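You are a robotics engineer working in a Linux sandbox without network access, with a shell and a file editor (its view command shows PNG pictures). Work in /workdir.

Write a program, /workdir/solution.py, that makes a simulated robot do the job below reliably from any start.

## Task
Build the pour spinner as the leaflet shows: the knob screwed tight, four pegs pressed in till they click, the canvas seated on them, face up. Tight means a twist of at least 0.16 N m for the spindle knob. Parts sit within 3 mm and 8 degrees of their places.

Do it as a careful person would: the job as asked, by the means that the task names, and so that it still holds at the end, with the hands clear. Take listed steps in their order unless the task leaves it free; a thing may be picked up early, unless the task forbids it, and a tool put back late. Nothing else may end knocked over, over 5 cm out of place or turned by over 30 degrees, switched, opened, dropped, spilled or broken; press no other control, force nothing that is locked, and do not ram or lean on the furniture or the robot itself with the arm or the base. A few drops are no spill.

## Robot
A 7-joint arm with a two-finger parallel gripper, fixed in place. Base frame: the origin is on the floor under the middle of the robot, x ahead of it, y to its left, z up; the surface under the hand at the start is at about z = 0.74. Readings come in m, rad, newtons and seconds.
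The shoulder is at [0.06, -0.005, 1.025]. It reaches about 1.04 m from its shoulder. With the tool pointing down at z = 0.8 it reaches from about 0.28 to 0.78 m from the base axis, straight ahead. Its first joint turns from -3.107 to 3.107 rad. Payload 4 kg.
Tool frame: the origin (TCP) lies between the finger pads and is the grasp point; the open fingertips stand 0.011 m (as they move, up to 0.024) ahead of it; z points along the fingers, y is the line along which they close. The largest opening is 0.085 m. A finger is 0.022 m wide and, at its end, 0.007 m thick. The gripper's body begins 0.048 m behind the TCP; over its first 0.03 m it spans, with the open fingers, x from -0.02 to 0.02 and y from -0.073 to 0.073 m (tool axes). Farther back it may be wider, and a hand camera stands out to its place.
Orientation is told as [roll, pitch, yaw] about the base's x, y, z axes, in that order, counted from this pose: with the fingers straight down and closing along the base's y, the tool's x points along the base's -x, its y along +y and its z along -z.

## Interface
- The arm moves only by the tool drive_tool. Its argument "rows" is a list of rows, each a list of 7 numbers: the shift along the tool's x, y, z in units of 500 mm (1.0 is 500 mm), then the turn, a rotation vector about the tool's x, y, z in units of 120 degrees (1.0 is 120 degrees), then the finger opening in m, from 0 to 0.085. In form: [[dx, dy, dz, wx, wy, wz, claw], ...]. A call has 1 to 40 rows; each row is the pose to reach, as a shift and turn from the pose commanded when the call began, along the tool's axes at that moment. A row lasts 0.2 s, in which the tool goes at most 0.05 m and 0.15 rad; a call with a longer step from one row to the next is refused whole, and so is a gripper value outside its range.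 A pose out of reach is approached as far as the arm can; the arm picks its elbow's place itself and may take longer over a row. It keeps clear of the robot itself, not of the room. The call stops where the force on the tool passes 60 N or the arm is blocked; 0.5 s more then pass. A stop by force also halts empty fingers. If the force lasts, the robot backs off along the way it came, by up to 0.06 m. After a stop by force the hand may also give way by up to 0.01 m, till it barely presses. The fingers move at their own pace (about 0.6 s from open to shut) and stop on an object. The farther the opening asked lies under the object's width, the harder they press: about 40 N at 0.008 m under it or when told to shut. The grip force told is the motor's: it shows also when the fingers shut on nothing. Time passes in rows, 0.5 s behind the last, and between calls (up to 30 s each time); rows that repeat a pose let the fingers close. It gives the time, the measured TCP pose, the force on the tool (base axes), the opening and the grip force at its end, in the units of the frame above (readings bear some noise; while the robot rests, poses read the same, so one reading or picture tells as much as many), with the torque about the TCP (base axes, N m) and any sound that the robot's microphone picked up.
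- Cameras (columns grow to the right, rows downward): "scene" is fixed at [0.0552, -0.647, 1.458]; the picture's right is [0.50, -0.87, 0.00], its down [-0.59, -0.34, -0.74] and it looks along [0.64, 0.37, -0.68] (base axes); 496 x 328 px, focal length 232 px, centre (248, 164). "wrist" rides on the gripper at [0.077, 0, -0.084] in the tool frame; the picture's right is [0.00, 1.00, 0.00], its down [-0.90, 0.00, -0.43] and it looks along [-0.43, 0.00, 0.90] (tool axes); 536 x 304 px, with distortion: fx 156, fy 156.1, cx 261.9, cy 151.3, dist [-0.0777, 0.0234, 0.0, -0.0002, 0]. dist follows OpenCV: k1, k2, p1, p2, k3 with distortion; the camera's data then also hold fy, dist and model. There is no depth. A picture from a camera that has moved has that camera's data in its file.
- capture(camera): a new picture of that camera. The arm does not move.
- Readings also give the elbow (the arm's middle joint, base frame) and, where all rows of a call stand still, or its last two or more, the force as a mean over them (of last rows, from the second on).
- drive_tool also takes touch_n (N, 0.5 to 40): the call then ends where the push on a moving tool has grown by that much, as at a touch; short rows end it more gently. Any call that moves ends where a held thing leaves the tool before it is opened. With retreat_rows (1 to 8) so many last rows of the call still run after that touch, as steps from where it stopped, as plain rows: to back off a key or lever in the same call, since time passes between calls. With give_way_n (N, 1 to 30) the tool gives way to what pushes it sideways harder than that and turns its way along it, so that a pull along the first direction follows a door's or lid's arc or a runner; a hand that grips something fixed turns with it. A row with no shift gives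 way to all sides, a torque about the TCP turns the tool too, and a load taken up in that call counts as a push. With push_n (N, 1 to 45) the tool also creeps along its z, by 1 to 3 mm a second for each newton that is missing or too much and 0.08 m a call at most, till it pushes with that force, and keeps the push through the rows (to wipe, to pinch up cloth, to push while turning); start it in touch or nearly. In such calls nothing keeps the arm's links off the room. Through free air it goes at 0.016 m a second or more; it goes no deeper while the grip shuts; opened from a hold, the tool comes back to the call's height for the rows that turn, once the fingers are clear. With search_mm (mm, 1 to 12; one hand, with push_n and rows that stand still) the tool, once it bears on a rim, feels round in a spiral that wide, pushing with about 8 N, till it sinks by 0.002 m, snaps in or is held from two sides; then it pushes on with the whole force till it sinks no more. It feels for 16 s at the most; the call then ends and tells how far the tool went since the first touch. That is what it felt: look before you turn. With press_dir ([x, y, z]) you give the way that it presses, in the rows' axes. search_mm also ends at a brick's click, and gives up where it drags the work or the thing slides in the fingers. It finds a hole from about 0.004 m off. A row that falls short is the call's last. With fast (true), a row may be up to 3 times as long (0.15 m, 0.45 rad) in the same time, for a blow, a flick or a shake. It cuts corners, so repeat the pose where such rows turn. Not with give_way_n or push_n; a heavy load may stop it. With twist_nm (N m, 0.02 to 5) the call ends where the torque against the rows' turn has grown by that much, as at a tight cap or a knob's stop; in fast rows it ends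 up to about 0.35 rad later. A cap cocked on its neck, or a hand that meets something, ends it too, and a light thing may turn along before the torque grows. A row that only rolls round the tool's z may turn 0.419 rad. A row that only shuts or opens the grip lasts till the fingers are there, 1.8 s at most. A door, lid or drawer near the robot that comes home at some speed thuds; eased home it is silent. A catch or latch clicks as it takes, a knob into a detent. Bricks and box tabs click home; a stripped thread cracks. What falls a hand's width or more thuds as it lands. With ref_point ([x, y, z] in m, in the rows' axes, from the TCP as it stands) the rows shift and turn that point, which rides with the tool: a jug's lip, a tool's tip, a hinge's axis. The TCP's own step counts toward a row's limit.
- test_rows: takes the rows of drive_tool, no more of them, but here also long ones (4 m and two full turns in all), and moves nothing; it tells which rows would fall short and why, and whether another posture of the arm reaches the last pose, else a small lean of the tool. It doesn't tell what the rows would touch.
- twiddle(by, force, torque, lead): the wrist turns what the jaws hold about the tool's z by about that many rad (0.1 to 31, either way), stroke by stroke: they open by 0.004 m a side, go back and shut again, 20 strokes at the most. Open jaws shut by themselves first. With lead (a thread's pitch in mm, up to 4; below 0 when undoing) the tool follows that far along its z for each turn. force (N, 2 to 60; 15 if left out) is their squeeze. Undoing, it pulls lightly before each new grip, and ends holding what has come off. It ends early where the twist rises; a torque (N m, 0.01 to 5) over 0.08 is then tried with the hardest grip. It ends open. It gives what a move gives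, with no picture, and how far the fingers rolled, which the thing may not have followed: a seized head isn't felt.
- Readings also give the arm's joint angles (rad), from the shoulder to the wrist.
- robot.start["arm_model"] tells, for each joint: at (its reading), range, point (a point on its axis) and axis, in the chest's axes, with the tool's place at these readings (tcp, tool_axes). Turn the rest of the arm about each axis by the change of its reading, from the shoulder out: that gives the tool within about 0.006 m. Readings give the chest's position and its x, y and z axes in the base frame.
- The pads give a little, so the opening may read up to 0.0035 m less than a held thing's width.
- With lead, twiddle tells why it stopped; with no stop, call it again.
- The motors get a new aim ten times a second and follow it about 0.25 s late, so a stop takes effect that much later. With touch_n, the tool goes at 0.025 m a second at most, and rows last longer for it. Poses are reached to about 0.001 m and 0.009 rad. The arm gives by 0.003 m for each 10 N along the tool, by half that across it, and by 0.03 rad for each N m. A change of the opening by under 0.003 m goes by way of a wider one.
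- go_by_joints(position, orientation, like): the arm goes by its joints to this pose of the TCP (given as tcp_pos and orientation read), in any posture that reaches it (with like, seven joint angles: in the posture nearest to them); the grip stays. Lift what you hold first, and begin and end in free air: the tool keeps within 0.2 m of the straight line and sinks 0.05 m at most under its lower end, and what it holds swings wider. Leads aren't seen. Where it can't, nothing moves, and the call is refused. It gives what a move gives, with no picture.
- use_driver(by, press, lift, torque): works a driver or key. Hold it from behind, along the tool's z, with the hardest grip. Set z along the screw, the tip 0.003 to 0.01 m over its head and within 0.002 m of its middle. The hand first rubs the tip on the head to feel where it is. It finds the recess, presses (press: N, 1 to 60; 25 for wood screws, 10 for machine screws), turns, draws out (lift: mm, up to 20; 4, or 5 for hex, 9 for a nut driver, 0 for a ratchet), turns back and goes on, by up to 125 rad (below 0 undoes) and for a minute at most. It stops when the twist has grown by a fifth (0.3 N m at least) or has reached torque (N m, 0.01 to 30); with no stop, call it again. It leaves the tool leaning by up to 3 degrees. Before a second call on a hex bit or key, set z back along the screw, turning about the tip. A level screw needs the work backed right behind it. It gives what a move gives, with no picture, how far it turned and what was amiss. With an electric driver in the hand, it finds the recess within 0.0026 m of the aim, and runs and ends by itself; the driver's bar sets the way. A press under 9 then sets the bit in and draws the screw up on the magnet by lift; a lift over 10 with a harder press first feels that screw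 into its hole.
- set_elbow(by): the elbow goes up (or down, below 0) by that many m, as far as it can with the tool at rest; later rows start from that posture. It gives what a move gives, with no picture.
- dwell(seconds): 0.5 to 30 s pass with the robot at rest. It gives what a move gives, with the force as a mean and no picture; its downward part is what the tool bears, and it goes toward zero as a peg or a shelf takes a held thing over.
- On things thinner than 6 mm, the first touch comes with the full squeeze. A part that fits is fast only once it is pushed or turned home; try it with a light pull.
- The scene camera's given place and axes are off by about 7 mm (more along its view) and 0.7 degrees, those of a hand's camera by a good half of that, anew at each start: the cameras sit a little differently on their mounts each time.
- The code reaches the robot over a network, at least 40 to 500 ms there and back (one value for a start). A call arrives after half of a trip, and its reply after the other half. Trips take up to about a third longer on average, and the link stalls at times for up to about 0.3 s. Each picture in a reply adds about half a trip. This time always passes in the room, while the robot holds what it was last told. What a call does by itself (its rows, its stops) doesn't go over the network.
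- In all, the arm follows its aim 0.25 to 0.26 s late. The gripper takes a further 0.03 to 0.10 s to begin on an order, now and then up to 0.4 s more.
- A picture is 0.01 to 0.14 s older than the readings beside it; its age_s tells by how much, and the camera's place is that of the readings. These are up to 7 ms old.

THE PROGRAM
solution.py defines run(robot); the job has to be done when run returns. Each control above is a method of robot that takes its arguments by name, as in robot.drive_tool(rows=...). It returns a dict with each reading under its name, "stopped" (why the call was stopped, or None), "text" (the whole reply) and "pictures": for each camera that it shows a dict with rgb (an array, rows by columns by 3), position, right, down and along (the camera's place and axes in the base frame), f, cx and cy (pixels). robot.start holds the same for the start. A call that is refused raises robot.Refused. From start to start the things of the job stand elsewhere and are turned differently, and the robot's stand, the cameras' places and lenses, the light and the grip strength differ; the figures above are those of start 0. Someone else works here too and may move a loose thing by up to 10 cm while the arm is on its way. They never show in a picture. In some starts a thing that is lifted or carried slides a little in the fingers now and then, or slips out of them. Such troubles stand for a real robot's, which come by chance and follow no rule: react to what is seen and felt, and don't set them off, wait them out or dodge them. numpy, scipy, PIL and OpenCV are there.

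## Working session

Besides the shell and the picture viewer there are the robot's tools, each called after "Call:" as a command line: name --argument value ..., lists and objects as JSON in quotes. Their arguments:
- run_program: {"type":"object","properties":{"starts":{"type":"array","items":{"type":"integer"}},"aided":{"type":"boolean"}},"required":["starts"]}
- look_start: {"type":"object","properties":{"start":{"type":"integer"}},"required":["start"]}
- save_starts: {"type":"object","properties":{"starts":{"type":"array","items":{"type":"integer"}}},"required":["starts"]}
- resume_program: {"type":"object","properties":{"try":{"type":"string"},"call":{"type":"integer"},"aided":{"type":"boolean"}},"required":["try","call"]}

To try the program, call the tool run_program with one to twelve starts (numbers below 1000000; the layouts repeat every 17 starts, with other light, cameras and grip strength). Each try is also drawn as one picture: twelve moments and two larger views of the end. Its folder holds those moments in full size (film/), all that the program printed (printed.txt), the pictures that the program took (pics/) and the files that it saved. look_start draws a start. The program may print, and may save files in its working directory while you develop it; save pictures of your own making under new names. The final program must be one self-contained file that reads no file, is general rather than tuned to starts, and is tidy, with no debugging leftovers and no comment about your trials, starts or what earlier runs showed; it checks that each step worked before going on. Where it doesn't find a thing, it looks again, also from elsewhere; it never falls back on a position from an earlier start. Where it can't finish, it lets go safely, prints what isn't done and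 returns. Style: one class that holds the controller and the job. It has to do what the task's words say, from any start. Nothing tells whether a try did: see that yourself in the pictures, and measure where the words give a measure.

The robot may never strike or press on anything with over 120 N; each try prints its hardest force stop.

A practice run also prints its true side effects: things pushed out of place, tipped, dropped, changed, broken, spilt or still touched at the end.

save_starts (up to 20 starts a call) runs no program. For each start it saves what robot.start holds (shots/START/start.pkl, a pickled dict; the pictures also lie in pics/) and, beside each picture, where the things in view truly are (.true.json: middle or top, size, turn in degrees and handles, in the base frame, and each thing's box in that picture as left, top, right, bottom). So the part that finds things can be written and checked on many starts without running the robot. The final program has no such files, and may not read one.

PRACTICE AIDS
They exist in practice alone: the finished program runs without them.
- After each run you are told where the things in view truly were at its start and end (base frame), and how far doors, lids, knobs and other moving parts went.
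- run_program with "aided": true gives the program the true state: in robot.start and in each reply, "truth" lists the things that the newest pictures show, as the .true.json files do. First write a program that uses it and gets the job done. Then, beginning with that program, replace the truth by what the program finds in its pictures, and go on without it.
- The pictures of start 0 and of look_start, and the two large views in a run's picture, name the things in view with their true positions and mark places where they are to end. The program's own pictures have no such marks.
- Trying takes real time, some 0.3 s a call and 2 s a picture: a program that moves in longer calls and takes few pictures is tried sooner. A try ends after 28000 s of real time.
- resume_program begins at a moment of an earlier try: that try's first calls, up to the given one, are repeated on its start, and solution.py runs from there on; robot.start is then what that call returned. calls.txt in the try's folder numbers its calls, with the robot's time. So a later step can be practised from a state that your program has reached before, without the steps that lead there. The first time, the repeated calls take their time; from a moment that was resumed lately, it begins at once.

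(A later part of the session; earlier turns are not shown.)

```bash
cd /workdir; cat src/d_calib.py src/e_find.py src/f_plan.py
```

```text
# ---------------------------------------------------------------- calibration

def speck_tracks(views, area, tray, search, cell=0.0015, half=7):
    """Follows the table's paint specks through the pictures: rows of speck, view, pixel."""
    grid = level_grid(area, TABLE, cell)
    off_tray = np.linalg.norm(grid - tray, axis=2) > TRAY_RADIUS + 0.02
    tints, sharpness, salience = [], [], []
    for view in views:
        flat, sharp = lay_flat(view, grid)
        light = np.log(flat + 10)
        tint = light[..., ::2] - light[..., 1:2]
        blob = np.linalg.norm(cv2.GaussianBlur(tint, (0, 0), 1.5) - cv2.GaussianBlur(tint, (0, 0), 5), axis=2)
        tints.append(np.dstack([tint, light[..., 1] / 2]))
        sharpness.append(cv2.erode(sharp, np.ones((2 * half + 3,) * 2, np.uint8)) * off_tray * 0.002 / cell)
        salience.append(blob * (blob == cv2.dilate(blob, np.ones((11, 11), np.uint8))))
    sharpness, span = np.array(sharpness), half + search
    best = sharpness.argmax(0)
    score = np.take_along_axis(np.array(salience), best[None], 0)[0] * ((sharpness > 0.4).sum(0) >= 3)
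    score[:span] = score[-span:] = score[:, :span] = score[:, -span:] = 0
    rows = []
    for speck, (i, j) in enumerate(peaks(score, 160, half, 0.06)):
        patch = tints[best[i, j]][i - half:i + half + 1, j - half:j + half + 1]
        track = []
        for k in np.flatnonzero(sharpness[:, i, j] > 0.4):
            fits = cv2.matchTemplate(tints[k][i - span:i + span + 1, j - span:j + span + 1],
                                     patch, cv2.TM_CCOEFF_NORMED)
            a, b = np.unravel_index(fits.argmax(), fits.shape)
            if fits[a, b] > 0.85 and 0 < min(a, b) and max(a, b) < 2 * search:
                fine = [(low - high) / (2 * (low - 2 * fits[a, b] + high) - 1e-9) for low, high in
                        ((fits[a - 1, b], fits[a + 1, b]), (fits[a, b - 1], fits[a, b + 1]))]
                spot = grid[i, j] + cell * np.array([a - search + fine[0], b - search + fine[1], 0])
                track.append((speck, k, *project(views[k], spot), sharpness[k, i, j]))
        rows += track if len(track) >= 3 else []
    return np.array(rows).reshape(-1, 5)


def solve_mount(views, tracks):
    """The camera mount's correction that makes all sightings of each speck agree."""
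    speck, seen_in, sharp = tracks[:, 0].astype(int), tracks[:, 1].astype(int), tracks[:, 4]
    lens = np.diag([*views[0].focal, 1.0])
    lens[:2, 2] = views[0].centre
    flat = cv2.undistortPointsIter(tracks[:, None, 2:4].copy(), lens, views[0].dist, None, None, (3, 30, 1e-9))
    rays = np.c_[flat[:, 0], np.ones(len(tracks))]
    told = np.array([view.told for view in views])[seen_in]
    slack = np.array([0.005, 0.005, 0.006, 0.01, 0.01, 0.01, 0.001])

    def mount(x):
        return frame(x[:3] * slack[:3], turn(x[3:6] * slack[3:6]))

    def misses(x):
        cameras = told @ mount(x)
        ways, eyes = np.einsum("nij,nj->ni", cameras[:, :3, :3], rays), cameras[:, :3, 3]
        hits = (eyes + ways * ((TABLE + x[6] * slack[6] - eyes[:, 2]) / ways[:, 2])[:, None])[:, :2]
        mass = weight * sharp ** 2
        mean = np.stack([np.bincount(speck, mass * h) for h in hits.T], 1)[speck]
        return (hits - mean / np.bincount(speck, mass)[speck, None]) * sharp[:, None] / 0.0005

    x, weight = np.zeros(7), np.ones(len(tracks))
    for scale in (16, 8, 4, 2, 1.5, 1.5):
        x = least_squares(lambda x: np.r_[(misses(x) * np.sqrt(weight)[:, None]).ravel(), x], x, max_nfev=4).x
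        miss = np.linalg.norm(misses(x), axis=1)
        weight = 1 / (1 + (miss / scale) ** 2) ** 2
    return mount(x)


# ---------------------------------------------------------------- finding things

def ring_of(radius, z):
    return np.array([radius * heading(a) + z * UP for a in np.arange(12) * np.pi / 6])


def row_of(xs, ys, z):
    return np.array([[x, y, z] for x in xs for y in ys])


def lying(position, yaw):
    """A peg on its side, its middle over `position` and its nub toward `yaw`."""
    axes = turn(yaw * UP) @ turn([0, np.radians(83.7), 0])
    return frame(position + 0.007 * UP - 0.0275 * heading(yaw), axes)


def peg_profile():
    half = [(0, 0.0038), (0.009, 0.0038), (0.009, 0.008), (0.036, 0.008), (0.045, 0.012),
            (0.045, 0.0048), (0.055, 0.0036)]
    path = [(z - 0.0275, r, 0.01) for z, r in half + [(z, -r) for z, r in half[::-1]] + half[:1]]
    return shape(lines=list(zip(path, path[1:])), pitch=0.0015)


def look_of(name, level, face, tint, least, yaws=(0.0,), drawn=None, pose=upright, beside=None):
    """How a thing shows: the height of its clearest edges, spots on its top and their tint,
    the least score that counts, the turns to try, and spots beside it that are darker."""
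    return Record(name=name, level=level, face=face, tint=tint, least=least, yaws=yaws,
                  drawn=drawn or SHAPES[name], pose=pose, beside=beside)


HALF_TURN = np.arange(45) * np.pi / 45
ARM_FACE = row_of((-0.06, -0.04, -0.02, 0.02, 0.04, 0.06), (-0.004, 0.004), 0.014)
PEG_AXIS = np.outer((0.014, 0.02, 0.026, 0.032, 0.038), UP)
LOOKS = {
    "bearing": look_of("bearing", 0.011, ring_of(0.0117, 0.011), "red", 0.38),
    "hub": look_of("hub", 0.014, ring_of(0.017, 0.014), "black", 0.45),
    "blue arm": look_of("blue arm", 0.014, ARM_FACE, "blue", 0.5, HALF_TURN),
    "orange arm": look_of("orange arm", 0.014, ARM_FACE, "orange", 0.5, HALF_TURN),
    "collar": look_of("collar", 0.010, ring_of(0.009, 0.010), "brass", 0.42),
    "knob": look_of("knob", 0.012, ring_of(0.009, 0.0175), "black", 0.48),
    "peg": look_of("peg", 0.045, ring_of(0.0085, 0.045), "white", 0.38),
    "lying peg": look_of("peg", 0.010, PEG_AXIS, "white", 0.28, np.arange(30) * np.pi / 15, peg_profile(),
                         lying, np.r_[PEG_AXIS[:4] + (0, 0.013, 0), PEG_AXIS[:4] - (0, 0.013, 0)]),
    "canvas": look_of("canvas", 0.016, row_of((-0.05, 0, 0.05), (-0.05, 0, 0.05), 0.016), "white", 0.55,
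                      HALF_TURN[:23]),
    "rack": look_of("rack", 0.016, row_of((-0.09, -0.05, 0, 0.05, 0.09), (-0.008, 0.008), 0.016), "wood", 0.45,
                    HALF_TURN),
}


def above(value, low, high):
    return np.clip((value - low) / (high - low), 0, 1)


def tint_match(colour, tint):
    """How well colours (as multiples of the bare table's) fit a tint, from 0 to 1."""
    r, g, b = np.moveaxis(np.log(np.maximum(colour, 0) + 0.04), -1, 0)
    vivid = np.maximum(np.maximum(r, g), b) - np.minimum(np.minimum(r, g), b)
    if tint == "red":
        return above(r - g, 0.08, 0.3) * above(g - b, 0.7, 0.35)
    if tint == "black":
        return above(g, -0.25, -0.65) * above(vivid, 0.7, 0.4)
    if tint == "blue":
        return above(b - r, 0.35, 0.7) * above(g - r, 0.1, 0.3)
    if tint == "orange":
        return above(r - g, 0.2, 0.42) * above(r - b, 0.45, 0.8)
    if tint == "brass":
        return above(g - b, 0.15, 0.45) * above(r - g, 0.65, 0.4) * above(r - g, -0.15, 0)
    if tint == "wood":
        return above(r - b, 0.15, 0.35) * above(r - g, 0.5, 0.3)
    if tint == "vivid":
        return above(vivid, 0.7, 1.1)
    return above(vivid, 0.45, 0.25) * above(g, -1.3, -0.7)


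def colours_at(views, points):
    pixels = [project(view, points) for view in views]
    return np.vstack([sample(view.rgb, p)[sample(view.clear, p) > 0.99] for view, p in zip(views, pixels)])


def face_tint(views, look, pose, grey):
    """How well the thing's top has its colour in the pictures that show it."""
    colours = colours_at(views, carry(pose, look.face))
    if len(colours) < 3:
        return 0.0
    tint = float(tint_match(colours / grey, look.tint).mean())
    if look.beside is not None:
        beside = colours_at(views, carry(pose, look.beside))
        tint *= above(np.log((colours.mean() + 9) / (beside.mean() + 9)), 0.02, 0.15) if len(beside) else 0
    return tint


def nearest_views(views, point, count):
    """The pictures that show a point from nearest."""
    showing = [view for view in views if sample(view.clear, project(view, point[None]))[0] > 0.99]
    return sorted(showing, key=lambda view: length(view.eye - point))[:count]


def mean_over(level, image, points):
    """For every place on a level, the image's mean at these points around it."""
    spots = np.round(points[:, :2] / level.cell).astype(int)
    half = np.abs(spots).max()
    padded = cv2.copyMakeBorder(image, half, half, half, half, cv2.BORDER_REPLICATE)
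    return sum(padded[i:i + image.shape[0], j:j + image.shape[1]] for i, j in spots + half) / len(spots)


def candidates(views, look, area, floor, grey, count, allowed=None):
    """Things of one look that stand on a floor within an area, fitted and rated, the best first."""
    level = overhead(views, area, floor + look.level)
    tinted = tint_match(level.colour / grey, look.tint).astype(np.float32)
    light = np.log(level.colour[..., 1] + 9)
    best, best_yaw = np.zeros(tinted.shape), np.zeros(tinted.shape)
    for yaw in look.yaws:
        pose = look.pose(np.zeros(3), yaw)
        colour = mean_over(level, tinted, carry(pose, look.face))
        if look.beside is not None:
            colour *= above(mean_over(level, light, carry(pose, look.face))
                            - mean_over(level, light, carry(pose, look.beside)), 0.02, 0.15)
        score = match(level, look.drawn, look.level, yaw) * (0.15 + 0.85 * colour)
        best_yaw[score > best] = yaw
        best = np.maximum(best, score)
    if allowed is not None:
        best *= allowed(level.grid)
    found = []
    for spot in peaks(best, count, 8, 0.12):
        showing = nearest_views(views, level.grid[spot], 5) or views
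        start = look.pose(np.array([*level.grid[spot][:2], floor]), best_yaw[spot])
        result = fit(showing, SHAPES[look.name], start, (0.003, 0.003, 0, 0, 0, 0.1 * (len(look.yaws) > 1)),
                     reaches=(2.5, 2, 1.5))
        score = np.sqrt(result.support * best[spot] * face_tint(showing, look, result.pose, grey))
        found.append(Record(body=SHAPES[look.name], look=look, pose=result.pose, floor=floor, score=score))
    return sorted(found, key=lambda thing: -thing.score)


def find_tray(views, area):
    level = overhead(views, area, TABLE + TRAY_RIM, 0.005)
    for spot in peaks(match(level, SHAPES["tray"], TRAY_RIM), 1, 1, 0.55):
        start = upright([*level.grid[spot][:2], TABLE])
        return fit(views, SHAPES["tray"], start, (0.01, 0.01, 0, 0, 0, 0)).pose
    return None


def find_leaflet(views, tray):
    """The leaflet that leans behind the tray, found by its long lower edge."""
    x, y = tray[:2]
    level = overhead(views, (x + TRAY_RADIUS, x + 0.34, y - 0.45, y + 0.45), TABLE + 0.004, 0.003)
    foot = shape(lines=[((0, -0.21, 0), (0, 0.21, 0))], pitch=0.003)
    found = []
    for yaw in np.arange(-0.2, 0.21, 0.0125):
        score = match(level, foot, 0, yaw)
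        found += [(score[spot], yaw, level.grid[spot]) for spot in peaks(score, 1, 1, 0.25)]
    fits = []
    for _, yaw, middle in sorted(found, key=lambda entry: -entry[0])[:2]:
        for aside in np.arange(-0.03, 0.031, 0.01):
            start = upright(middle, yaw) @ frame((0, aside, 0), turn([0, LEAFLET_LEAN - np.pi / 2, 0]))
            fits.append(fit(nearest_views(views, middle, 4) or views, SHAPES["leaflet"],
                            start @ frame((0.1565, 0, -0.004)), (0.01, 0.01, 0, 0, 0, 0.03), reaches=(4, 3, 2)))
    return max(fits, key=lambda result: result.support).pose if fits else None


def find_bottles(views, area, grey):
    """The paint bottles: vivid patches wider than any part, each standing at its patch's near end."""
    level = overhead(views, area, TABLE + 0.01, 0.004)
    vivid = ((tint_match(level.colour / grey, "vivid") > 0.5) & (level.cover > 0.1)).astype(np.uint8)
    wide = cv2.erode(vivid, cv2.getStructuringElement(cv2.MORPH_ELLIPSE, (9, 9)), borderValue=0)
    count, labels = cv2.connectedComponents(wide)
    feet = [min(level.grid[labels == label], key=lambda p: length(p[:2])) for label in range(1, count)]
    return [upright([*foot[:2] + 0.01 * unit(foot[:2]), TABLE]) for foot in feet]


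# ---------------------------------------------------------------- reach, room and grips

UPPER_ARM, FOREARM, WRIST_TO_TCP, FULL_STRETCH = 0.4208, 0.3143, 0.3095, 0.730
CORNER_DEPTH = 0.021  # any deeper, the lower finger would meet the peg under that corner


def hand_cloud(width):
    """Points on the hand (tool frame): the pads, and all the rest with camera and wrist."""
    tip = tip_ahead(width)
    pad = np.array([[x, width / 2 + y, tip - z] for x in np.linspace(-0.011, 0.011, 5)
                    for y in (0, 0.007) for z in (0, 0.005, 0.01, 0.016, 0.023, 0.03, 0.037)])
    camera = corners((0.035, -0.03, -0.125), (0.097, 0.03, -0.075))
    rest = [(piece[i] + piece[j]) / 2 for piece in hand_pieces(width)[1:4] + [camera * (1, 1, 1)]
            for i in range(len(piece)) for j in range(i % 2, i + 1, 2)]
    rest += [point for z, radius in ((-0.075, 0.038), (-0.11, 0.042), (-0.15, 0.046), (-0.2, 0.048),
                                     (-0.26, 0.05), (-0.31, 0.06)) for point in ring_of(radius, z)]
    rest = np.unique(np.round(np.r_[rest, np.array(rest) * (1, -1, 1)] / 0.003), axis=0) * 0.003
    return np.r_[pad, pad * (1, -1, 1)], rest


def posture(shoulder, tool):
    """With the elbow up: the stretch from shoulder to wrist, the wrist's bend and the hand's roll."""
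    span = tool[:3, 3] - WRIST_TO_TCP * tool[:3, 2] - shoulder
    stretch, along = length(span), unit(span)
    across = unit(np.cross(UP, along))
    cosine = np.clip((UPPER_ARM ** 2 + stretch ** 2 - FOREARM ** 2) / (2 * UPPER_ARM * stretch), -1, 1)
    forearm = unit(span - UPPER_ARM * (cosine * along + np.sqrt(1 - cosine ** 2) * np.cross(along, across)))
    hinge = unit(np.cross(forearm, tool[:3, 2]))
    hinge = hinge if hinge @ across > -0.5 else -hinge
    roll = np.arctan2(np.cross(hinge, tool[:3, 1]) @ tool[:3, 2], -hinge @ tool[:3, 1])
    return stretch, float(np.arccos(np.clip(forearm @ tool[:3, 2], -1, 1))), float(roll)


def strain(shoulder, tool):
    """How awkward a pose is for the arm: 0 at ease, infinite out of reach."""
    stretch, bend, roll = posture(shoulder, tool)
    if not 0.26 < stretch < FULL_STRETCH or bend > 2.0 or abs(roll) > 2.75:
        return np.inf
    return float(above(stretch, 0.70, 0.74) + above(stretch, 0.34, 0.24) + above(bend, 0.35, 0)
                 + above(bend, 1.8, 2.1) + 0.06 * roll ** 2 + above(abs(roll), 2.2, 2.9))


def between(start, goal, share, long_way=False):
    """The pose part of the way from start to goal, with lean and twist blended apart."""
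    leans = [swing(-UP, pose[:3, 2]) for pose in (start, goal)]
    first, last = (bearing_of(turn(-lean) @ pose[:3, 0]) for lean, pose in zip(leans, (start, goal)))
    twist = wrap(last - first)
    twist -= 2 * np.pi * np.sign(twist) * long_way
    return frame(start[:3, 3] + share * (goal - start)[:3, 3],
                 turn(leans[0] + share * (leans[1] - leans[0])) @ hand(first + share * twist))


def steps(start, goal, pace=0.045, long_way=False):
    """Poses from start to goal, each within one row of the one before."""
    probes = [between(start, goal, share, long_way) for share in np.linspace(0, 1, 9)]
    angle = 8 * max(length(rotvec_of(inverse(a) @ b)) for a, b in zip(probes, probes[1:]))
    count = int(max(length((goal - start)[:3, 3]) / pace, angle / 0.135)) + 1
    return [between(start, goal, (k + 1) / count, long_way) for k in range(count)]


def backed(tool, by):
    return shifted(tool, -by * tool[:3, 2])


def grip_at(point, axes, on_pad, width, spare, floor, cost):
    """A grip that has `point` at a spot on the pads (across, from the tip), clear of the floor."""
    tool = frame(point - axes @ (on_pad[0], 0, tip_ahead(width) - on_pad[1]), axes)
    tips = [(x, way * (w / 2 + y), tip_ahead(w)) for x in (-0.011, 0.011) for way in (-1, 1)
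            for y in (0, 0.007) for w in (width, width + 2 * spare)]
    rise = max(0.0, floor + 0.0015 - carry(tool, tips)[:, 2].min())
    tool = shifted(tool, rise * UP)
    return Record(entry=tool, tool=tool, width=width, opening=width + 2 * spare, askew=abs(axes[2, 1]) > 0.05,
                  carried=np.eye(4), cost=cost + 120 * max(0.0, 0.008 - spare))


def corner_grip(canvas, slant, side, slope, tipping):
    """A pinch on the canvas's corner at (-x, +y), from a bearing `slant` right of its x axis.

    Low over the table the hand enters at a `slope`; its lower finger then tips the canvas up about
    the far edge of its rest until it lies parallel with the pads. `carried` is that motion.
    """
    ahead, across, edge = heading(-slant), side * heading(-slant - np.pi / 2), np.array([1.0, 0, 0])
    tip = np.array([-0.075, 0.075, 0.008]) + CORNER_DEPTH * heading(-np.pi / 4)
    level = frame(tip - tip_ahead(0.016) * ahead, np.array([across, np.cross(ahead, across), ahead]).T)
    opening = (0.016 + 0.023 * np.sin(slope)) / np.cos(slope) + (0.009 if slope else 0.014)
    under = (opening - 0.016) / 2 - (0.004 if slope else 0.007)
    entry = shifted(level, under * UP + (tip_ahead(0.016) - tip_ahead(opening)) * ahead)
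    entry = turned(entry, slope * edge, np.array([0, 0.075, 0]))
    tipped = canvas @ turned(np.eye(4), tipping * edge, np.array([0, -0.03, 0]))
    pushed = frame((0.003 if slope else 0.001) * ahead)
    return Record(entry=canvas @ entry, tool=tipped @ level, width=0.013, opening=opening, askew=False,
                  carried=tipped @ pushed @ inverse(canvas),
                  cost=5 * tipping + slope + 2 * abs(slant - np.pi / 4))


def grips_for(thing):
    """The ways to take a thing that suit its shape, each with a cost; not yet checked for room."""
    name, pose, floor = thing.look.name, thing.pose, thing.floor
    leans, twists = np.radians([0, 8, 16, 24, 32, 40, -8, -16, -24]), np.arange(24) * np.pi / 12
    if name == "canvas":
        for slant, side in product(np.radians([30, 38, 45, 52, 60]), (1, -1)):
            for corner in np.arange(4) * np.pi / 2:
                yield corner_grip(pose @ upright((0, 0, 0), corner), slant, side, 0, 0)
            for slope, tipping in product(np.radians([25, 30, 35, 45]), np.radians([12, 16, 20, 24, 28])):
                near_left = pose @ upright((0, 0, 0), -np.pi / 2 * round(bearing_of(pose[:3, 0]) / (np.pi / 2)))
                yield corner_grip(near_left, slant, side, slope, tipping)
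    elif name.endswith("arm"):
        for way, spare in product((0, np.pi), (0.008, 0.004)):
            twist = bearing_of(pose[:3, 0]) + way
            for offset, lean, roll in product((0.028, 0.045, -0.028, -0.045), leans, (0, -0.2, 0.2)):
                axes = turn(roll * heading(twist)) @ hand(twist, lean, twist)
                point = pose[:3, 3] - (offset + 0.012 * np.sign(offset) * abs(lean)) * heading(twist)
                yield grip_at(point, axes, (0, 0), 0.022, spare, floor,
                              1.5 * abs(lean) + 15 * abs(roll) + 0.7 * (offset < 0) + 0.8 * (abs(offset) > 0.03))
    elif thing.look is LOOKS["lying peg"]:
        for way, lean, roll, spare in product((0, np.pi), np.radians(range(-40, 51, 10)), (0, -0.25, 0.25),
                                              (0.008, 0.004)):
            twist = bearing_of(pose[:3, 2]) + way
            axes = turn(roll * heading(twist)) @ hand(twist, lean, twist)
            toward_pin = -axes[:, 2] @ pose[:3, 2]
            along = 0.022 - 0.016 * max(0.0, toward_pin) if toward_pin > 0 else 0.021 - 0.008 * toward_pin
            yield grip_at(carry(pose, along * UP) - 0.004 * UP, axes, (-0.011 * np.sin(lean), 0), 0.016, spare,
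                          floor, 2 * abs(roll) + 2 * abs(toward_pin - 0.7))
    elif name == "peg":
        for twist, lean, spare in product(twists, np.r_[leans, 0.84, 0.96], (0.008, 0.004)):
            flange = carry(pose, FLANGE * UP)
            yield grip_at(flange, hand(twist, lean, twist), (np.clip(-0.028 * lean, -0.009, 0.009), 0), 0.009,
                          spare, flange[2] - 0.0007, 1.5 * abs(lean))
    else:
        width = 2 * max(wall[2] for wall in thing.body.walls)
        for twist, lean, spare in product(twists, leans, (0.009, 0.004)):
            yield grip_at(pose[:3, 3], hand(twist, lean, twist), (-0.011 * np.sin(lean), 0), width, spare, floor,
                          1.5 * abs(lean))
```

```bash
cd /workdir; cat src/g_ctrl.py
```

```text
# ---------------------------------------------------------------- the robot and its job

STACK = ("bearing", "hub", "blue arm", "orange arm", "collar", "knob")
SEATS = {"bearing": 0.030, "hub": 0.041, "blue arm": 0.055, "orange arm": 0.055, "collar": 0.069, "knob": 0.0795}
PEGS = ("peg 1", "peg 2", "peg 3", "peg 4")
SPINDLE_TIP, ARM_TOP, PIN, CANVAS_SEAT, REST_TOP = 0.090, 0.069, 0.009, 0.105, 0.04
THREAD_MM, KNOB_TORQUE = 1.25, 0.24
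# Places to look from: ahead of and left of the tray, height, twist, lean and its bearing.
SURVEY = ((-0.10, 0.22, 0.21, 2.2, 0.3, -1.57), (-0.05, 0.15, 0.20, 1.2, 0.3, 3.14),
          (-0.22, 0.38, 0.22, 0, 0, 0), (-0.02, 0.38, 0.23, 0, 0.55, 0), (-0.02, 0.15, 0.23, 0, 0.5, 0),
          (-0.22, 0.12, 0.22, -0.5, 0, 0), (-0.08, -0.02, 0.21, -1.6, 0.25, 1.57),
          (-0.22, -0.12, 0.22, -0.6, 0, 0), (-0.04, -0.12, 0.23, 0, 0.45, 0),
          (-0.06, -0.27, 0.23, 0, 0.5, -0.5), (-0.24, -0.29, 0.22, -0.2, 0.1, -1.57))


class SpinnerBuilder:
    """Drives the arm and builds the spinner. A step that cannot be done raises RuntimeError."""

    def __init__(self, robot):
        self.robot = robot
        self.clicks = 0
        self.note(robot.start)
        self.aim = self.tool.copy()
        self.claw = OPEN
        chest = frame(robot.start["chest position"], np.array(robot.start["chest axes"]).T)
        joints = np.array(robot.start["arm_model"]["point"])
        self.shoulder = carry(chest, [*joints[0, :2], joints[1, 2]])
        self.mount = np.eye(4)
        self.grey = None
        self.things = {}
        self.last_seen = {}
        self.held = None
        self.done = []
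        self.clouds = {}

    # ------------------------------------------------------------ moving

    def note(self, reply):
        self.reply = reply
        axes = Rotation.from_euler("xyz", reply["orientation"]).as_matrix() @ np.diag([-1.0, 1.0, -1.0])
        self.tool = frame(reply["tcp_pos"], axes)
        self.width = reply["grip_width"]
        self.roll = reply["joint angles"][6]
        self.clicks += any(sound in str(reply.get("heard")) for sound in ("snap", "click"))
        return reply

    def rows(self, poses):
        moves = [inverse(self.aim) @ pose for pose in poses]
        return [[*(move[:3, 3] / 0.5).tolist(), *(rotvec_of(move) / np.radians(120)).tolist(), self.claw]
                for move in moves]

    def drive(self, poses, **options):
        """Follows the poses; True if the last one was reached without a stop."""
        for first in range(0, len(poses), 20):
            leg = poses[first:first + 20]
            reply = self.note(self.robot.drive_tool(rows=self.rows(leg), **options))
            if "row's line" in (reply["stopped"] or ""):
                way = unit((leg[-1] - self.aim)[:3, 3])
                self.aim = shifted(self.aim, way * (way @ (self.tool - self.aim)[:3, 3]))
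                return False
            loaded = length(reply["ft_force"]) > 3
            fell_short = length((self.tool - leg[-1])[:3, 3]) > 0.01 and not loaded
            if reply["stopped"] or fell_short or "out of reach" in reply["text"] or "push_n" in options:
                self.aim = self.tool.copy()
                return False
            self.aim = leg[-1] if loaded else between(leg[-1], self.tool, 0.5)
        return True

    def move(self, goal, pace=0.045, **options):
        return self.drive(steps(self.aim, goal, pace), **options)

    def settle(self, goal, point=(0, 0, 0), tolerance=0.0006, pace=0.045):
        """Moves until a point that rides with the tool is truly where the goal has it."""
        for _ in range(4):
            self.move(goal, pace)
            miss = carry(self.tool, point) - carry(goal, point)
            if length(miss * (1, 1, 0.5)) < tolerance:
                break

    def touch(self, goal, force):
        """Moves gently toward the goal; True if something was met on the way."""
        return not self.move(goal, 0.002, touch_n=force)

    def set_claw(self, opening):
        self.claw = float(np.clip(opening, 0, OPEN))
        self.drive([self.aim])

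    def within_reach(self, tool):
        """The pose, drawn toward the shoulder as far as the arm needs."""
        inward = unit((self.shoulder - backed(tool, WRIST_TO_TCP)[:3, 3]) * (1, 1, 0))
        for _ in range(60):
            if posture(self.shoulder, tool)[0] < FULL_STRETCH - 0.004:
                break
            tool = shifted(tool, 0.005 * inward)
        return tool

    def room(self, tool, opening, ignore=(), load=None, cap=0.03):
        """The least gap between the hand, with what it holds, and the things and table."""
        key = round(opening, 3)
        if key not in self.clouds:
            self.clouds[key] = hand_cloud(key)
        pads, rest = (carry(tool, points) for points in self.clouds[key])
        cloud = np.r_[pads, rest] if load is None else np.r_[pads, rest, carry(tool, load)]
        gap = min(cap, rest[:, 2].min() - TABLE)
        for name, thing in self.things.items():
            if name not in ignore:
                local = carry(inverse(thing.pose), cloud)
                near = local[np.abs(local).max(1) < thing.body.size + cap]
                gap = min(gap, distance_to(thing.body, near).min(initial=cap))
        return gap

    def route(self, goal, level, inward, long_way):
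        """Up to a level, across (drawn toward the robot by `inward`) and down to the goal."""
        ends = [self.within_reach(shifted(pose, (level - pose[2, 3]) * UP
                                          + inward * unit((self.shoulder - pose[:3, 3]) * (1, 1, 0))))
                for pose in (self.aim, goal)]
        legs = [(self.aim, ends[0], False), (*ends, long_way), (ends[1], goal, False)]
        return [pose for a, b, way in legs if np.abs(a - b).max() > 1e-4 for pose in steps(a, b, 0.04, way)]

    def fly(self, goal, opening=None):
        """Goes to a pose in free air by the lowest route that keeps clear of everything."""
        load = None if self.held is None else carry(self.held.pose, self.held.thing.body.points[::3])
        if opening is not None and self.held is None:
            self.claw = opening
        width = max(self.claw, self.width)
        wanted = min(0.02, 0.9 * self.room(self.aim, width, load=load), 0.9 * self.room(goal, width, load=load))
        rolls = [np.unwrap([self.roll] + [posture(self.shoulder, pose)[2] for pose in steps(self.aim, goal, 0.1, way)])
                 for way in (False, True)]
        long_way = abs(rolls[1][-1]) < abs(rolls[0][-1]) - 1
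        lowest, best = max(self.aim[2, 3], goal[2, 3]), (-np.inf, [])
        for rise, inward in ((0, 0), (0.03, 0), (0.06, 0), (0.1, 0), (0.06, 0.08), (0.15, 0), (0.15, 0.1), (0.22, 0.15)):
            poses = self.route(goal, lowest + rise, inward, long_way)
            gap = min((self.room(pose, width, load=load) for pose in poses), default=np.inf)
            best = max(best, (gap, poses), key=lambda entry: entry[0])
            if gap >= wanted:
                break
        if not self.drive(best[1]):
            self.check_hold()
            self.move(self.within_reach(shifted(self.aim, max(0.0, TABLE + 0.27 - self.aim[2, 3]) * UP)))
            self.by_joints(self.within_reach(shifted(goal, max(0.0, TABLE + 0.27 - goal[2, 3]) * UP)))
            if not self.move(goal):
                raise RuntimeError("the arm could not get to its next place")
        self.check_hold()

    def by_joints(self, goal):
        angles = Rotation.from_matrix(goal[:3, :3] @ np.diag([-1.0, 1.0, -1.0])).as_euler("xyz")
        try:
            self.note(self.robot.go_by_joints(position=goal[:3, 3].tolist(), orientation=angles.tolist()))
        except self.robot.Refused as refusal:
            raise RuntimeError("the arm could not change its posture") from refusal
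        self.aim = self.tool.copy()

    # ------------------------------------------------------------ looking

    def look(self):
        picture = self.robot.capture(camera="wrist")["pictures"]["wrist"]
        return mounted(make_view(picture, self.tool, self.width), self.mount)

    def view_pose(self, point, distance, aside=0.0):
        """A tool pose that has the point in the open part of the picture."""
        outward = bearing_of(point - self.shoulder)
        options = [frame(point - axes @ (0.03, 0, distance), axes) for axes in
                   (hand(outward + aside + twist, lean, outward) for lean in np.arange(0, 1.05, 0.15)
                    for twist in (0, -0.7, 0.7))]
        return min(options, key=lambda tool: min(strain(self.shoulder, tool), 50) + tilt_of(-tool)
                   + 20 * above(self.room(tool, OPEN), 0.025, 0))

    def sweep(self):
        """Pictures of the whole work area."""
        tray, side, views = self.things["tray"].pose[:3, 3], np.sign(self.roll), []
        for ahead, left, height, twist, lean, toward in SURVEY:
            axes = hand(twist * side, lean, toward * side) if abs(twist) > 0.4 else hand(twist, lean, toward)
            self.fly(self.within_reach(frame(tray + (ahead, left, height), axes)), OPEN)
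            views.append(self.look())
        return views

    def work_area(self):
        x, y = self.things["tray"].pose[:2, 3]
        return x - 0.38, x + 0.36, y - 0.54, y + 0.62

    def survey(self):
        """Finds the tray, calibrates the hand's camera on the table's specks and finds everything else."""
        views = [make_view(self.robot.start["pictures"]["wrist"], self.tool, self.width)]
        for y in (0.0, -0.35, 0.3, None):
            tray = find_tray(views[-1:], (0.25, 1.0, -0.8, 0.6))
            if tray is not None or y is None:
                break
            self.fly(frame((0.5, y, TABLE + 0.28), hand(0, 0.3, 0)), OPEN)
            views.append(self.look())
        if tray is None:
            raise RuntimeError("the spinner's base is nowhere to be seen")
        self.things["tray"] = Record(body=SHAPES["tray"], pose=tray)
        views += self.sweep()
        area = self.work_area()
        for search in (14, 3):
            tracks = speck_tracks(views, area, tray[:3, 3], search)
            if len(tracks) >= 30:
                self.mount = solve_mount(views, tracks)
                views = [mounted(view, self.mount) for view in views]
        self.things["tray"].pose = fit(nearest_views(views, tray[:3, 3], 7), SHAPES["tray"], tray,
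                                       (0.01, 0.01, 0, 0, 0, 0), reaches=(8, 6, 4, 2, 1.5, 1.5)).pose
        level = overhead(views, area, TABLE, 0.01)
        self.grey = np.median(level.colour[level.cover > 0.2], 0)
        leaflet = find_leaflet(views, tray[:3, 3])
        if leaflet is not None:
            self.things["leaflet"] = Record(body=slab(0.33, 0.44, 0.15), pose=leaflet @ frame((0, 0, -0.143)))
        for index, pose in enumerate(find_bottles(views, area, self.grey)):
            self.things[f"bottle {index}"] = Record(body=SHAPES["bottle"], pose=pose)
        for names in [("canvas",), ("rack",)] + [(name,) for name in STACK] + [PEGS]:
            for name, thing in zip(names, self.spot(names[0], views, area, len(names))):
                self.things[name] = thing
        if "canvas" in self.things:
            canvas = self.things["canvas"].pose
            rest = upright(canvas[:3, 3] - REST_TOP * UP, wrap(bearing_of(canvas[:3, 0]), np.pi / 2))
            self.things["rest"] = Record(body=SHAPES["rest"], pose=rest)

    def floors(self, kind):
        """What a thing may be lying on: each floor's height, and the thing within whose bounds it is."""
        if kind == "canvas":
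            return [(REST_TOP, None)] + [(CANVAS_SEAT + 0.005, "tray")] * (PEGS[-1] in self.done)
        floors = [(0.0, None), (TRAY_FLOOR, "tray")]
        if self.last_seen:
            floors += [(SEATS.get(kind, ARM_TOP - 0.005), "tray"), (0.016, "rack"), (REST_TOP + 0.016, "canvas")]
            floors += [(ARM_TOP, "tray")] * ("blue arm" in self.done)
        return [(height, base) for height, base in floors if base is None or base in self.things]

    def spot(self, name, views, area, count=1):
        """What the pictures show of one kind of thing within an area, on places that nothing else takes up."""
        kind = "peg" if name in PEGS else name
        tray = self.things["tray"].pose[:3, 3]
        others = [thing for other, thing in self.things.items() if other != name]
        found = []
        for (height, base), look in product(self.floors(kind), [LOOKS[kind]] + [LOOKS["lying peg"]] * (kind == "peg")):
            part = area
            if base is not None:
                x, y = self.things[base].pose[:2, 3]
                part = max(area[0], x - 0.14), min(area[1], x + 0.14), max(area[2], y - 0.14), min(area[3], y + 0.14)
            if min(part[1] - part[0], part[3] - part[2]) < 0.03:
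                continue

            def allowed(grid):
                free = (np.linalg.norm((grid - tray)[..., :2], axis=2) < TRAY_RADIUS) == (base == "tray")
                if base in ("rack", "canvas"):
                    below = carry(inverse(self.things[base].pose), grid) * (1, 1, 0) + 0.01 * UP
                    free &= distance_to(self.things[base].body, below) < 0
                for thing in others if height <= TRAY_FLOOR or kind == "peg" else ():
                    local = carry(inverse(thing.pose), grid)
                    near = np.abs(local).max(2) < thing.body.size + 0.01
                    free[near] &= distance_to(thing.body, local[near]) > 0.003
                return free

            found += [thing for thing in candidates(views, look, part, TABLE + height, self.grey, count + 2, allowed)
                      if thing.score > look.least]
        apart = []
        for thing in sorted(found, key=lambda thing: -thing.score):
            if all(length(middle_of(thing) - middle_of(other)) > 0.02 for other in apart):
                apart.append(thing)
        return [self.in_rack(thing, views) for thing in apart[:count]]

    def in_rack(self, thing, views):
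        """Measures anew a peg that stands in the rack, whose holes hold it above the table."""
        rack = self.things.get("rack")
        if rack is not None and thing.look is LOOKS["peg"]:
            foot = np.array([*thing.pose[:2, 3], TABLE + 0.016 - PIN])
            if distance_to(rack.body, carry(inverse(rack.pose), foot)) < 0:
                thing.pose = fit(nearest_views(views, foot, 5) or views, thing.body, upright(foot),
                                 (0.003, 0.003, 0, 0, 0, 0)).pose
        return thing

    def search(self, name):
        """Looks for a thing around where it was last seen, then from elsewhere, then everywhere."""
        if name in self.things:
            self.last_seen[name] = self.things.pop(name).pose[:3, 3]
        views = []
        if name in self.last_seen:
            x, y = self.last_seen[name][:2]
            for aside in (0.0, 1.5, -1.5):
                self.fly(self.view_pose(np.array([x, y, TABLE]), 0.2, aside), OPEN)
                views.append(self.look())
                for thing in self.spot(name, views, (x - 0.22, x + 0.22, y - 0.22, y + 0.22)) * (len(views) > 1):
                    self.things[name] = thing
                    return
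        for thing in self.spot(name, views + self.sweep(), self.work_area()):
            self.things[name] = thing
            return
        raise RuntimeError(f"the {name} is nowhere to be seen")

    def confirm(self, name, view):
        """Corrects a thing's place from a near picture; False if it is not where it was thought to be."""
        thing = self.things[name]
        others = [(other.body, other.pose) for key, other in self.things.items()
                  if key != name and length((other.pose - thing.pose)[:3, 3]) < 0.15]
        result = fit([view], thing.body, thing.pose, (0.003, 0.003, 0, 0, 0, 0.05 * (len(thing.look.yaws) > 1)), others)
        there = (result.support > 0.33 and result.seen > 25
                 and face_tint([view], thing.look, result.pose, self.grey) > 0.3)
        if there:
            thing.pose = result.pose
        return there

    def find_spindle(self, view):
        """Measures the tray anew, which may have been pushed; returns the foot of its spindle."""
        tray = self.things["tray"]
        result = fit([view], tray.body, tray.pose, (0.002, 0.002, 0, 0, 0, 0), reaches=(3, 2, 1.5, 1.5))
        if result.support < 0.35:
            x, y = tray.pose[:2, 3]
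            result.pose = find_tray([view], (x - 0.28, x + 0.28, y - 0.28, y + 0.28))
        if result.pose is not None:
            shift = (result.pose - tray.pose)[:3, 3]
            for name in ["tray"] + self.done:
                self.things[name].pose = shifted(self.things[name].pose, shift)
        return tray.pose[:3, 3]
```

```bash
cd /workdir; cat src/h_job.py
```

```text
    def find_rotor(self, view):
        """Measures how the arms are turned on the spindle, and moves the seated pegs along."""
        arms = [name for name in ("blue arm", "orange arm") if name in self.done]
        last = self.things["blue arm"].pose
        guesses = [upright(last[:3, 3], bearing_of(last[:3, 0]) + yaw) for yaw in np.radians(range(-90, 90, 2))]
        tints = np.array([sum(face_tint([view], LOOKS[name], guess @ upright((0, 0, 0), index * np.pi / 2), self.grey)
                              for index, name in enumerate(arms)) for guess in guesses])
        near_best = np.flatnonzero(tints >= 0.9 * tints.max())
        start = guesses[int(np.median(near_best))] if tints[45] < 0.9 * tints.max() else guesses[45]
        others = [(self.things[name].body, self.things[name].pose) for name in self.done[4:]]
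        if self.held is not None:
            others.append((self.held.thing.body, self.tool @ self.held.pose))
        result = fit([view], SHAPES["rotor" if len(arms) == 2 else "blue arm"], start,
                     (0.0002, 0.0002, 0.0005, 0.015, 0.015, 0.08), others, (6, 4, 3, 2, 1.5, 1.5))
        if result.support > 0.3:
            for name in self.done[2:]:
                self.things[name].pose = result.pose @ inverse(last) @ self.things[name].pose
        return result.support > 0.3

    # ------------------------------------------------------------ handling

    def check_hold(self):
        """Notices that the held thing has left the fingers."""
        if self.held is not None and self.width < self.held.width - 0.005:
            held, self.held = self.held, None
            self.last_seen[held.name] = (self.tool @ held.pose)[:3, 3]
            raise RuntimeError(f"the {held.name} slipped out of the fingers")

    def check_in_hand(self, view):
        """Measures how the held thing sits in the fingers."""
        held = self.held
        pivot = carry(inverse(held.pose), (0, 0, tip_ahead(held.width) - 0.008))
        result = fit([view], held.thing.body, self.tool @ held.pose, (0.003, 0.0005, 0.001, 0.005, 0.02, 0.005),
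                     reaches=(6, 4, 3, 2, 1.5, 1.5), about=pivot, axes=self.tool[:3, :3])
        if result.support > 0.3:
            held.pose = inverse(self.tool) @ result.pose

    def best_place(self, in_hand, width, places, rise):
        """Of the (cost, pose) places for a thing held like this, the easiest: its cost and pose."""
        rated = []
        for cost, place in places:
            tool = place @ inverse(in_hand)
            rated.append((cost + strain(self.shoulder, tool) + strain(self.shoulder, shifted(tool, rise * UP)), place))
        for cost, place in sorted(rated, key=lambda entry: entry[0]):
            if cost == np.inf:
                break
            if self.room(place @ inverse(in_hand), width + 0.01, ("tray",) + STACK[:2], cap=0.01) > 0.0005:
                return cost, place
        return np.inf, None

    def choose_grip(self, name, places, rise):
        """The easiest grip with room around it, and whether it also serves to set the thing in its place."""
        thing, rated = self.things[name], []
        for grip in grips_for(thing):
            grip.poses = (grip.tool, grip.entry, backed(grip.entry, 0.03), backed(grip.entry, 0.06),
                          shifted(grip.tool, 0.035 * UP))
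            grip.cost += max(strain(self.shoulder, grip.poses[k]) for k in (0, 3, 4))
            rated += [grip] if grip.cost < np.inf else []
        direct, indirect, tried = (np.inf, None), (np.inf, None), 0
        for grip in sorted(rated, key=lambda grip: grip.cost):
            if grip.cost > min(direct[0], indirect[0] + 6) or tried > 60:
                break
            gap = np.inf
            for pose in grip.poses:
                gap = min(gap, self.room(pose, grip.opening, (name,), cap=0.012)) if gap > 0.0005 else gap
            if gap > 0.0005:
                tried += 1
                cost = grip.cost + 2 * above(gap, 0.008, 0.001)
                onward = self.best_place(inverse(grip.tool) @ grip.carried @ thing.pose, grip.width, places, rise)[0]
                onward += np.inf if name == "knob" and tilt_of(-grip.tool) > 0.02 or grip.askew else 0
                direct = min(direct, (cost + onward, grip), key=lambda entry: entry[0])
                indirect = min(indirect, (cost, grip), key=lambda entry: entry[0])
        if indirect[1] is None:
            raise RuntimeError(f"there is no room to take the {name}")
        return direct[1] or indirect[1], direct[1] is not None

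    def pick(self, name, places, rise):
        """Takes a thing up so that it can go to one of the places, setting it down between if need be."""
        for _ in range(8):
            if name not in self.things:
                self.search(name)
            thing = self.things[name]
            planned = thing.pose
            grip, direct = self.choose_grip(name, places, rise)
            if name == "canvas":
                self.fly(self.view_pose(carry(planned, (-0.02, 0.02, 0.016)), 0.11), OPEN)
            else:
                self.fly(backed(grip.entry, 0.06), grip.opening)
            view = self.look()
            if not self.confirm(name, view):
                x, y = planned[:2, 3]
                nearby = self.spot(name, [view], (x - 0.2, x + 0.2, y - 0.2, y + 0.2))
                if nearby:
                    self.things[name] = nearby[0]
                else:
                    self.search(name)
            elif self.grasp(name, grip, thing.pose @ inverse(planned)):
                if direct:
                    return
                self.put_down()
        raise RuntimeError(f"the {name} could not be taken up")

    def grasp(self, name, grip, correction):
        """Closes the fingers on a thing and lifts it; False if it was not between them."""
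        thing, entry, tool = self.things[name], correction @ grip.entry, correction @ grip.tool
        if name == "canvas":
            self.fly(backed(entry, 0.05), grip.opening)
        self.settle(backed(entry, 0.025))
        if not self.touch(entry, 4) or length((self.tool - entry)[:3, 3]) < 0.002:
            self.settle(tool, tolerance=0.001, pace=0.01)
            self.set_claw(0)
            if abs(self.width - grip.width) < 0.005:
                in_hand = inverse(self.tool) @ correction @ grip.carried @ inverse(correction) @ thing.pose
                if name != "canvas":
                    long_axis = in_hand[:3, 2 if name in PEGS else 0]
                    if len(thing.look.yaws) > 1:
                        in_hand = turned(in_hand, swing(long_axis, unit(long_axis * (1, 0, 1))))
                    in_hand[1, 3] = 0
                self.held = Record(name=name, thing=self.things.pop(name), pose=in_hand, width=self.width)
                over_spindle = length((thing.pose - self.things["tray"].pose)[:2, 3]) < 0.01
                lift = max(0.04, (TABLE + SPINDLE_TIP + 0.01 - thing.pose[2, 3]) * over_spindle)
                self.move(shifted(self.aim, lift * UP), 0.02)
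                self.check_hold()
                return True
            self.set_claw(grip.opening)
            self.move(entry, 0.01)
        self.move(backed(self.aim, 0.05), 0.02)
        return False

    def let_go(self, pose):
        """Opens the fingers on a thing that now rests at the pose, and draws back."""
        held, self.held = self.held, None
        held.thing.pose, held.thing.floor = pose, pose[2, 3]
        self.things[held.name] = held.thing
        self.set_claw(held.width + (0.02 if held.name == "canvas" else 0.012))
        self.move(self.within_reach(backed(self.aim, 0.05)), 0.02)

    def put_down(self):
        """Sets the held thing on a free spot of the table where it is easy to take again."""
        held, tray = self.held, self.things["tray"].pose[:3, 3]
        spots = []
        for spot in level_grid((tray[0] - 0.27, tray[0] - 0.04, tray[1] - 0.1, tray[1] + 0.45), TABLE, 0.03).reshape(-1, 3):
            outward = bearing_of(spot - self.shoulder)
            for yaw in (outward + np.pi, outward):
                pose = held.thing.look.pose(spot, yaw)
                if not held.name.endswith("arm"):
                    spins = [pose @ upright((0, 0, 0), spin) for spin in np.arange(72) * np.pi / 36]
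                    pose = min(spins, key=lambda spun: strain(self.shoulder, spun @ inverse(held.pose))
                               + 5 * abs((spun @ inverse(held.pose))[2, 1]) + (spun @ inverse(held.pose))[2, 2])
                points = carry(pose, held.thing.body.points[::4])
                gap = min(distance_to(thing.body, carry(inverse(thing.pose), points)).min() for thing in self.things.values())
                spots.append((8 * above(gap, 0.07, 0.01) + length(spot - tray) + 3 * (yaw == outward), pose))
        place = self.best_place(held.pose, held.width, spots, 0.04)[1]
        if place is None:
            raise RuntimeError(f"there is no free spot to set the {held.name} down")
        tool = place @ inverse(held.pose)
        self.fly(shifted(tool, 0.02 * UP))
        self.touch(shifted(tool, -0.006 * UP), 3)
        self.check_hold()
        self.let_go(place)
        held.thing.floor = TABLE

    # ------------------------------------------------------------ the job

    def seats(self, name):
        """The (cost, pose) places that a part may take on the spindle."""
        tray = self.things["tray"].pose
        spot = tray[:3, 3] + SEATS[name] * UP
        if name == "orange arm":
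            yaw = bearing_of(self.things["blue arm"].pose[:3, 0])
            return [(0, upright(spot, yaw + way * np.pi / 2)) for way in (-1, 1)]
        yaws = np.arange(24) * np.pi / 12
        return [(3 * abs(np.cos(yaw)) * (name == "blue arm"), upright(spot, yaw)) for yaw in yaws]

    def thread_on(self, name):
        """Lowers the held part over the spindle until it meets its seat; returns that seat."""
        held, rise = self.held, SPINDLE_TIP - SEATS[name]
        seat = self.best_place(held.pose, held.width, self.seats(name), rise + 0.015)[1]
        if seat is None:
            raise RuntimeError(f"the {name} cannot reach the spindle")
        nudges = [(0, 0), (0, 0), (2.5, 0), (-2.5, 0), (0, 2.5), (0, -2.5), (5, 0), (-5, 0)]
        for attempt, nudge in enumerate(nudges):
            if attempt < 2:
                self.fly(shifted(seat, (rise + 0.015) * UP) @ inverse(held.pose))
                view = self.look()
                self.check_in_hand(view)
                self.find_spindle(view)
                if name == "orange arm":
                    self.find_rotor(view)
                seat = min((place for _, place in self.seats(name)),
                           key=lambda place: length(rotvec_of(inverse(place) @ seat)))
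            tool = seat @ inverse(held.pose)
            tool = shifted(tool, (nudge[0] * np.cross(tool[:3, 1], -UP) + nudge[1] * tool[:3, 1]) / 1000)
            self.settle(shifted(tool, (rise + 0.005) * UP), held.pose[:3, 3])
            self.touch(shifted(tool, -0.004 * UP), 5)
            self.check_hold()
            depth = TABLE + SPINDLE_TIP - (self.tool @ held.pose)[2, 3]
            if depth > (0.0017 if name == "knob" else 0.007):
                return seat
            self.move(shifted(tool, (rise + 0.005) * UP), 0.02)
        raise RuntimeError(f"the {name} did not go onto the spindle")

    def height_on_spindle(self, name, view):
        """How far a part on the spindle stands above its seat; None if it is not to be seen there."""
        thing = self.things[name]
        start = frame(self.things["tray"].pose[:3, 3] + SEATS[name] * UP, thing.pose[:3, :3])
        spins = 0.08 * name.endswith("arm")
        fits = [fit([view], thing.body, shifted(start, z * UP), (0.0003, 0.0003, 0.003, 0, 0, spins),
                    [(SHAPES["tray"], self.things["tray"].pose)]) for z in (0, 0.007, 0.014)]
        best = max(fits, key=lambda result: result.support)
        if best.support < 0.3 or face_tint([view], thing.look, best.pose, self.grey) < 0.25:
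            return None
        thing.pose = best.pose
        return best.pose[2, 3] - start[2, 3]

    def stack(self, name):
        """Takes one part and seats it on the spindle."""
        self.pick(name, self.seats(name), SPINDLE_TIP - SEATS[name] + 0.015)
        seat = self.thread_on(name)
        if name == "knob":
            self.tighten(seat)
        else:
            self.work_down(seat)
            self.let_go(seat)
        self.fly(self.view_pose(seat[:3, 3], 0.085), OPEN)
        view = self.look()
        self.find_spindle(view)
        height = self.height_on_spindle(name, view)
        if height is None or height > 0.005:
            raise RuntimeError(f"the {name} is not down on the spindle")

    def work_down(self, seat):
        """Wriggles a part that has caught on its way down the spindle."""
        held = self.held
        for twist in (0, 0.03, -0.03, 0.06, -0.06):
            high = (self.tool @ held.pose)[2, 3] - seat[2, 3]
            if high < 0.003:
                return
            tool = turned(seat, twist * UP) @ inverse(held.pose)
            self.move(shifted(tool, (high + 0.002) * UP), 0.01)
            self.settle(shifted(tool, (high + 0.002) * UP), held.pose[:3, 3])
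            self.touch(shifted(tool, -0.004 * UP), 6)
            self.check_hold()

    def tighten(self, seat):
        """Screws the knob down until the twist rises to its torque."""
        held, self.held = self.held, None
        held.thing.pose = seat
        self.things["knob"] = held.thing
        turned_by = 0.0
        for _ in range(6):
            reply = self.note(self.robot.twiddle(by=25, force=15, torque=KNOB_TORQUE, lead=THREAD_MM))
            self.aim, self.claw = self.tool.copy(), self.width
            turned_by += reply["fingers rolled"]
            if "torque asked for" in (reply["stopped"] or ""):
                break
        else:
            raise RuntimeError("the knob did not come tight")
        self.set_claw(0.06)
        self.move(self.within_reach(shifted(self.aim, 0.04 * UP)), 0.02)

    def holes(self):
        """The (cost, pose) places for a peg in the arms' empty holes."""
        rotor, places = self.things["blue arm"].pose, []
        seated = [self.things[name].pose[:3, 3] for name in self.done if name in PEGS]
        for angle in np.arange(4) * np.pi / 2:
            hole = carry(rotor, PEG_RADIUS * heading(angle) + (0.014 - PIN) * UP)
            if all(length(hole - peg) > 0.03 for peg in seated):
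                places += [(0, upright(hole, yaw)) for yaw in np.arange(18) * np.pi / 9]
        return places

    def press_peg(self, name):
        """Takes one peg and presses it into an empty hole until it clicks."""
        self.pick(name, self.holes(), PIN + 0.015)
        held = self.held
        seat = self.best_place(held.pose, held.width, self.holes(), PIN + 0.015)[1]
        if seat is None:
            raise RuntimeError(f"the {name} cannot reach a hole")
        for nudge in ((0, 0), (0, 0), (1.5, 0), (-1.5, 0), (0, 1.5), (0, -1.5), (3, 0), (-3, 0)):
            self.fly(shifted(seat, (PIN + 0.012) * UP) @ inverse(held.pose))
            view = self.look()
            self.check_in_hand(view)
            self.find_spindle(view)
            self.find_rotor(view)
            hole = min((place[:3, 3] for _, place in self.holes()), key=lambda spot: length(spot - seat[:3, 3]))
            seat = frame(hole, seat[:3, :3])
            tool = seat @ inverse(held.pose)
            tool = shifted(tool, (nudge[0] * np.cross(tool[:3, 1], -UP) + nudge[1] * tool[:3, 1]) / 1000)
            self.settle(shifted(tool, (PIN + 0.003) * UP), held.pose[:3, 3], 0.0004)
            clicks = self.clicks
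            self.touch(shifted(tool, -0.008 * UP), 2)
            while self.clicks == clicks and self.reply["ft_force"][2] < 19 and self.aim[2, 3] > tool[2, 3] - 0.03:
                self.move(shifted(self.aim, -0.002 * UP), 0.002)
                self.check_hold()
                if self.reply["stopped"] or self.tool[2, 3] < tool[2, 3] - 0.012:
                    break
            if self.clicks > clicks:
                self.move(tool, 0.01)
                self.let_go(seat)
                return
        raise RuntimeError(f"the {name} did not go into its hole")

    def canvas_seats(self):
        """The (cost, pose) places of the canvas: its diagonals lie along the arms."""
        centre = self.things["tray"].pose[:3, 3] + CANVAS_SEAT * UP
        yaw = bearing_of(self.things["blue arm"].pose[:3, 0]) + np.pi / 4
        return [(0, upright(centre, yaw + k * np.pi / 2)) for k in range(4)]

    def lay_canvas(self, name):
        """Takes the canvas by a corner and lowers its frame over the pegs."""
        if name not in self.things or self.things[name].pose[2, 3] < TABLE + ARM_TOP:
            self.fly(self.view_pose(self.things["tray"].pose[:3, 3] + ARM_TOP * UP, 0.1), OPEN)
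            view = self.look()
            self.find_spindle(view)
            self.find_rotor(view)
        self.pick(name, self.canvas_seats(), 0.03)
        held = self.held
        seat = self.best_place(held.pose, held.width, self.canvas_seats(), 0.03)[1]
        if seat is None:
            raise RuntimeError("the canvas cannot reach the pegs")
        tool = seat @ inverse(held.pose)
        self.fly(shifted(tool, 0.03 * UP))
        self.look()
        self.settle(shifted(tool, 0.015 * UP), held.pose[:3, 3])
        self.touch(tool, 3)
        self.check_hold()
        self.let_go(seat)
        if not self.canvas_seated(seat):
            raise RuntimeError("the canvas is not down on the pegs")

    def canvas_seated(self, seat):
        """Looks whether the canvas lies level, in the middle and at the height of the pegs' flanges."""
        canvas = self.things["canvas"]
        self.fly(self.view_pose(carry(seat, 0.016 * UP), 0.1), OPEN)
        view = self.look()
        fits = [fit([view], canvas.body, shifted(seat, z * UP), (0.005, 0.005, 0.005, 0.05, 0.05, 0.05),
                    reaches=(12, 8, 5, 3, 2, 1.5, 1.5)) for z in (0, 0.008)]
        best = max(fits, key=lambda result: result.support)
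        canvas.pose = best.pose
        off = (best.pose - seat)[:3, 3]
        return best.support > 0.5 and length(off[:2]) < 0.003 and abs(off[2]) < 0.003 and tilt_of(best.pose) < 0.03

    def assemble(self):
        """Fits the parts in the leaflet's order, trying each several times."""
        steps_left = [(name, self.stack) for name in STACK] + [(name, self.press_peg) for name in PEGS]
        for name, step in (steps_left + [("canvas", self.lay_canvas)])[len(self.done):]:
            for attempt in range(5):
                try:
                    if self.held is not None:
                        self.put_down()
                    step(name)
                    self.done.append(name)
                    break
                except RuntimeError as trouble:
                    print(f"{trouble}; trying again")
            else:
                raise RuntimeError(f"the {name} could not be fitted")

    def build(self):
        try:
            self.survey()
            self.assemble()
        except RuntimeError as trouble:
            print(trouble)
        self.move(self.within_reach(shifted(self.aim, 0.08 * UP)))


def run(robot):
    SpinnerBuilder(robot).build()
```

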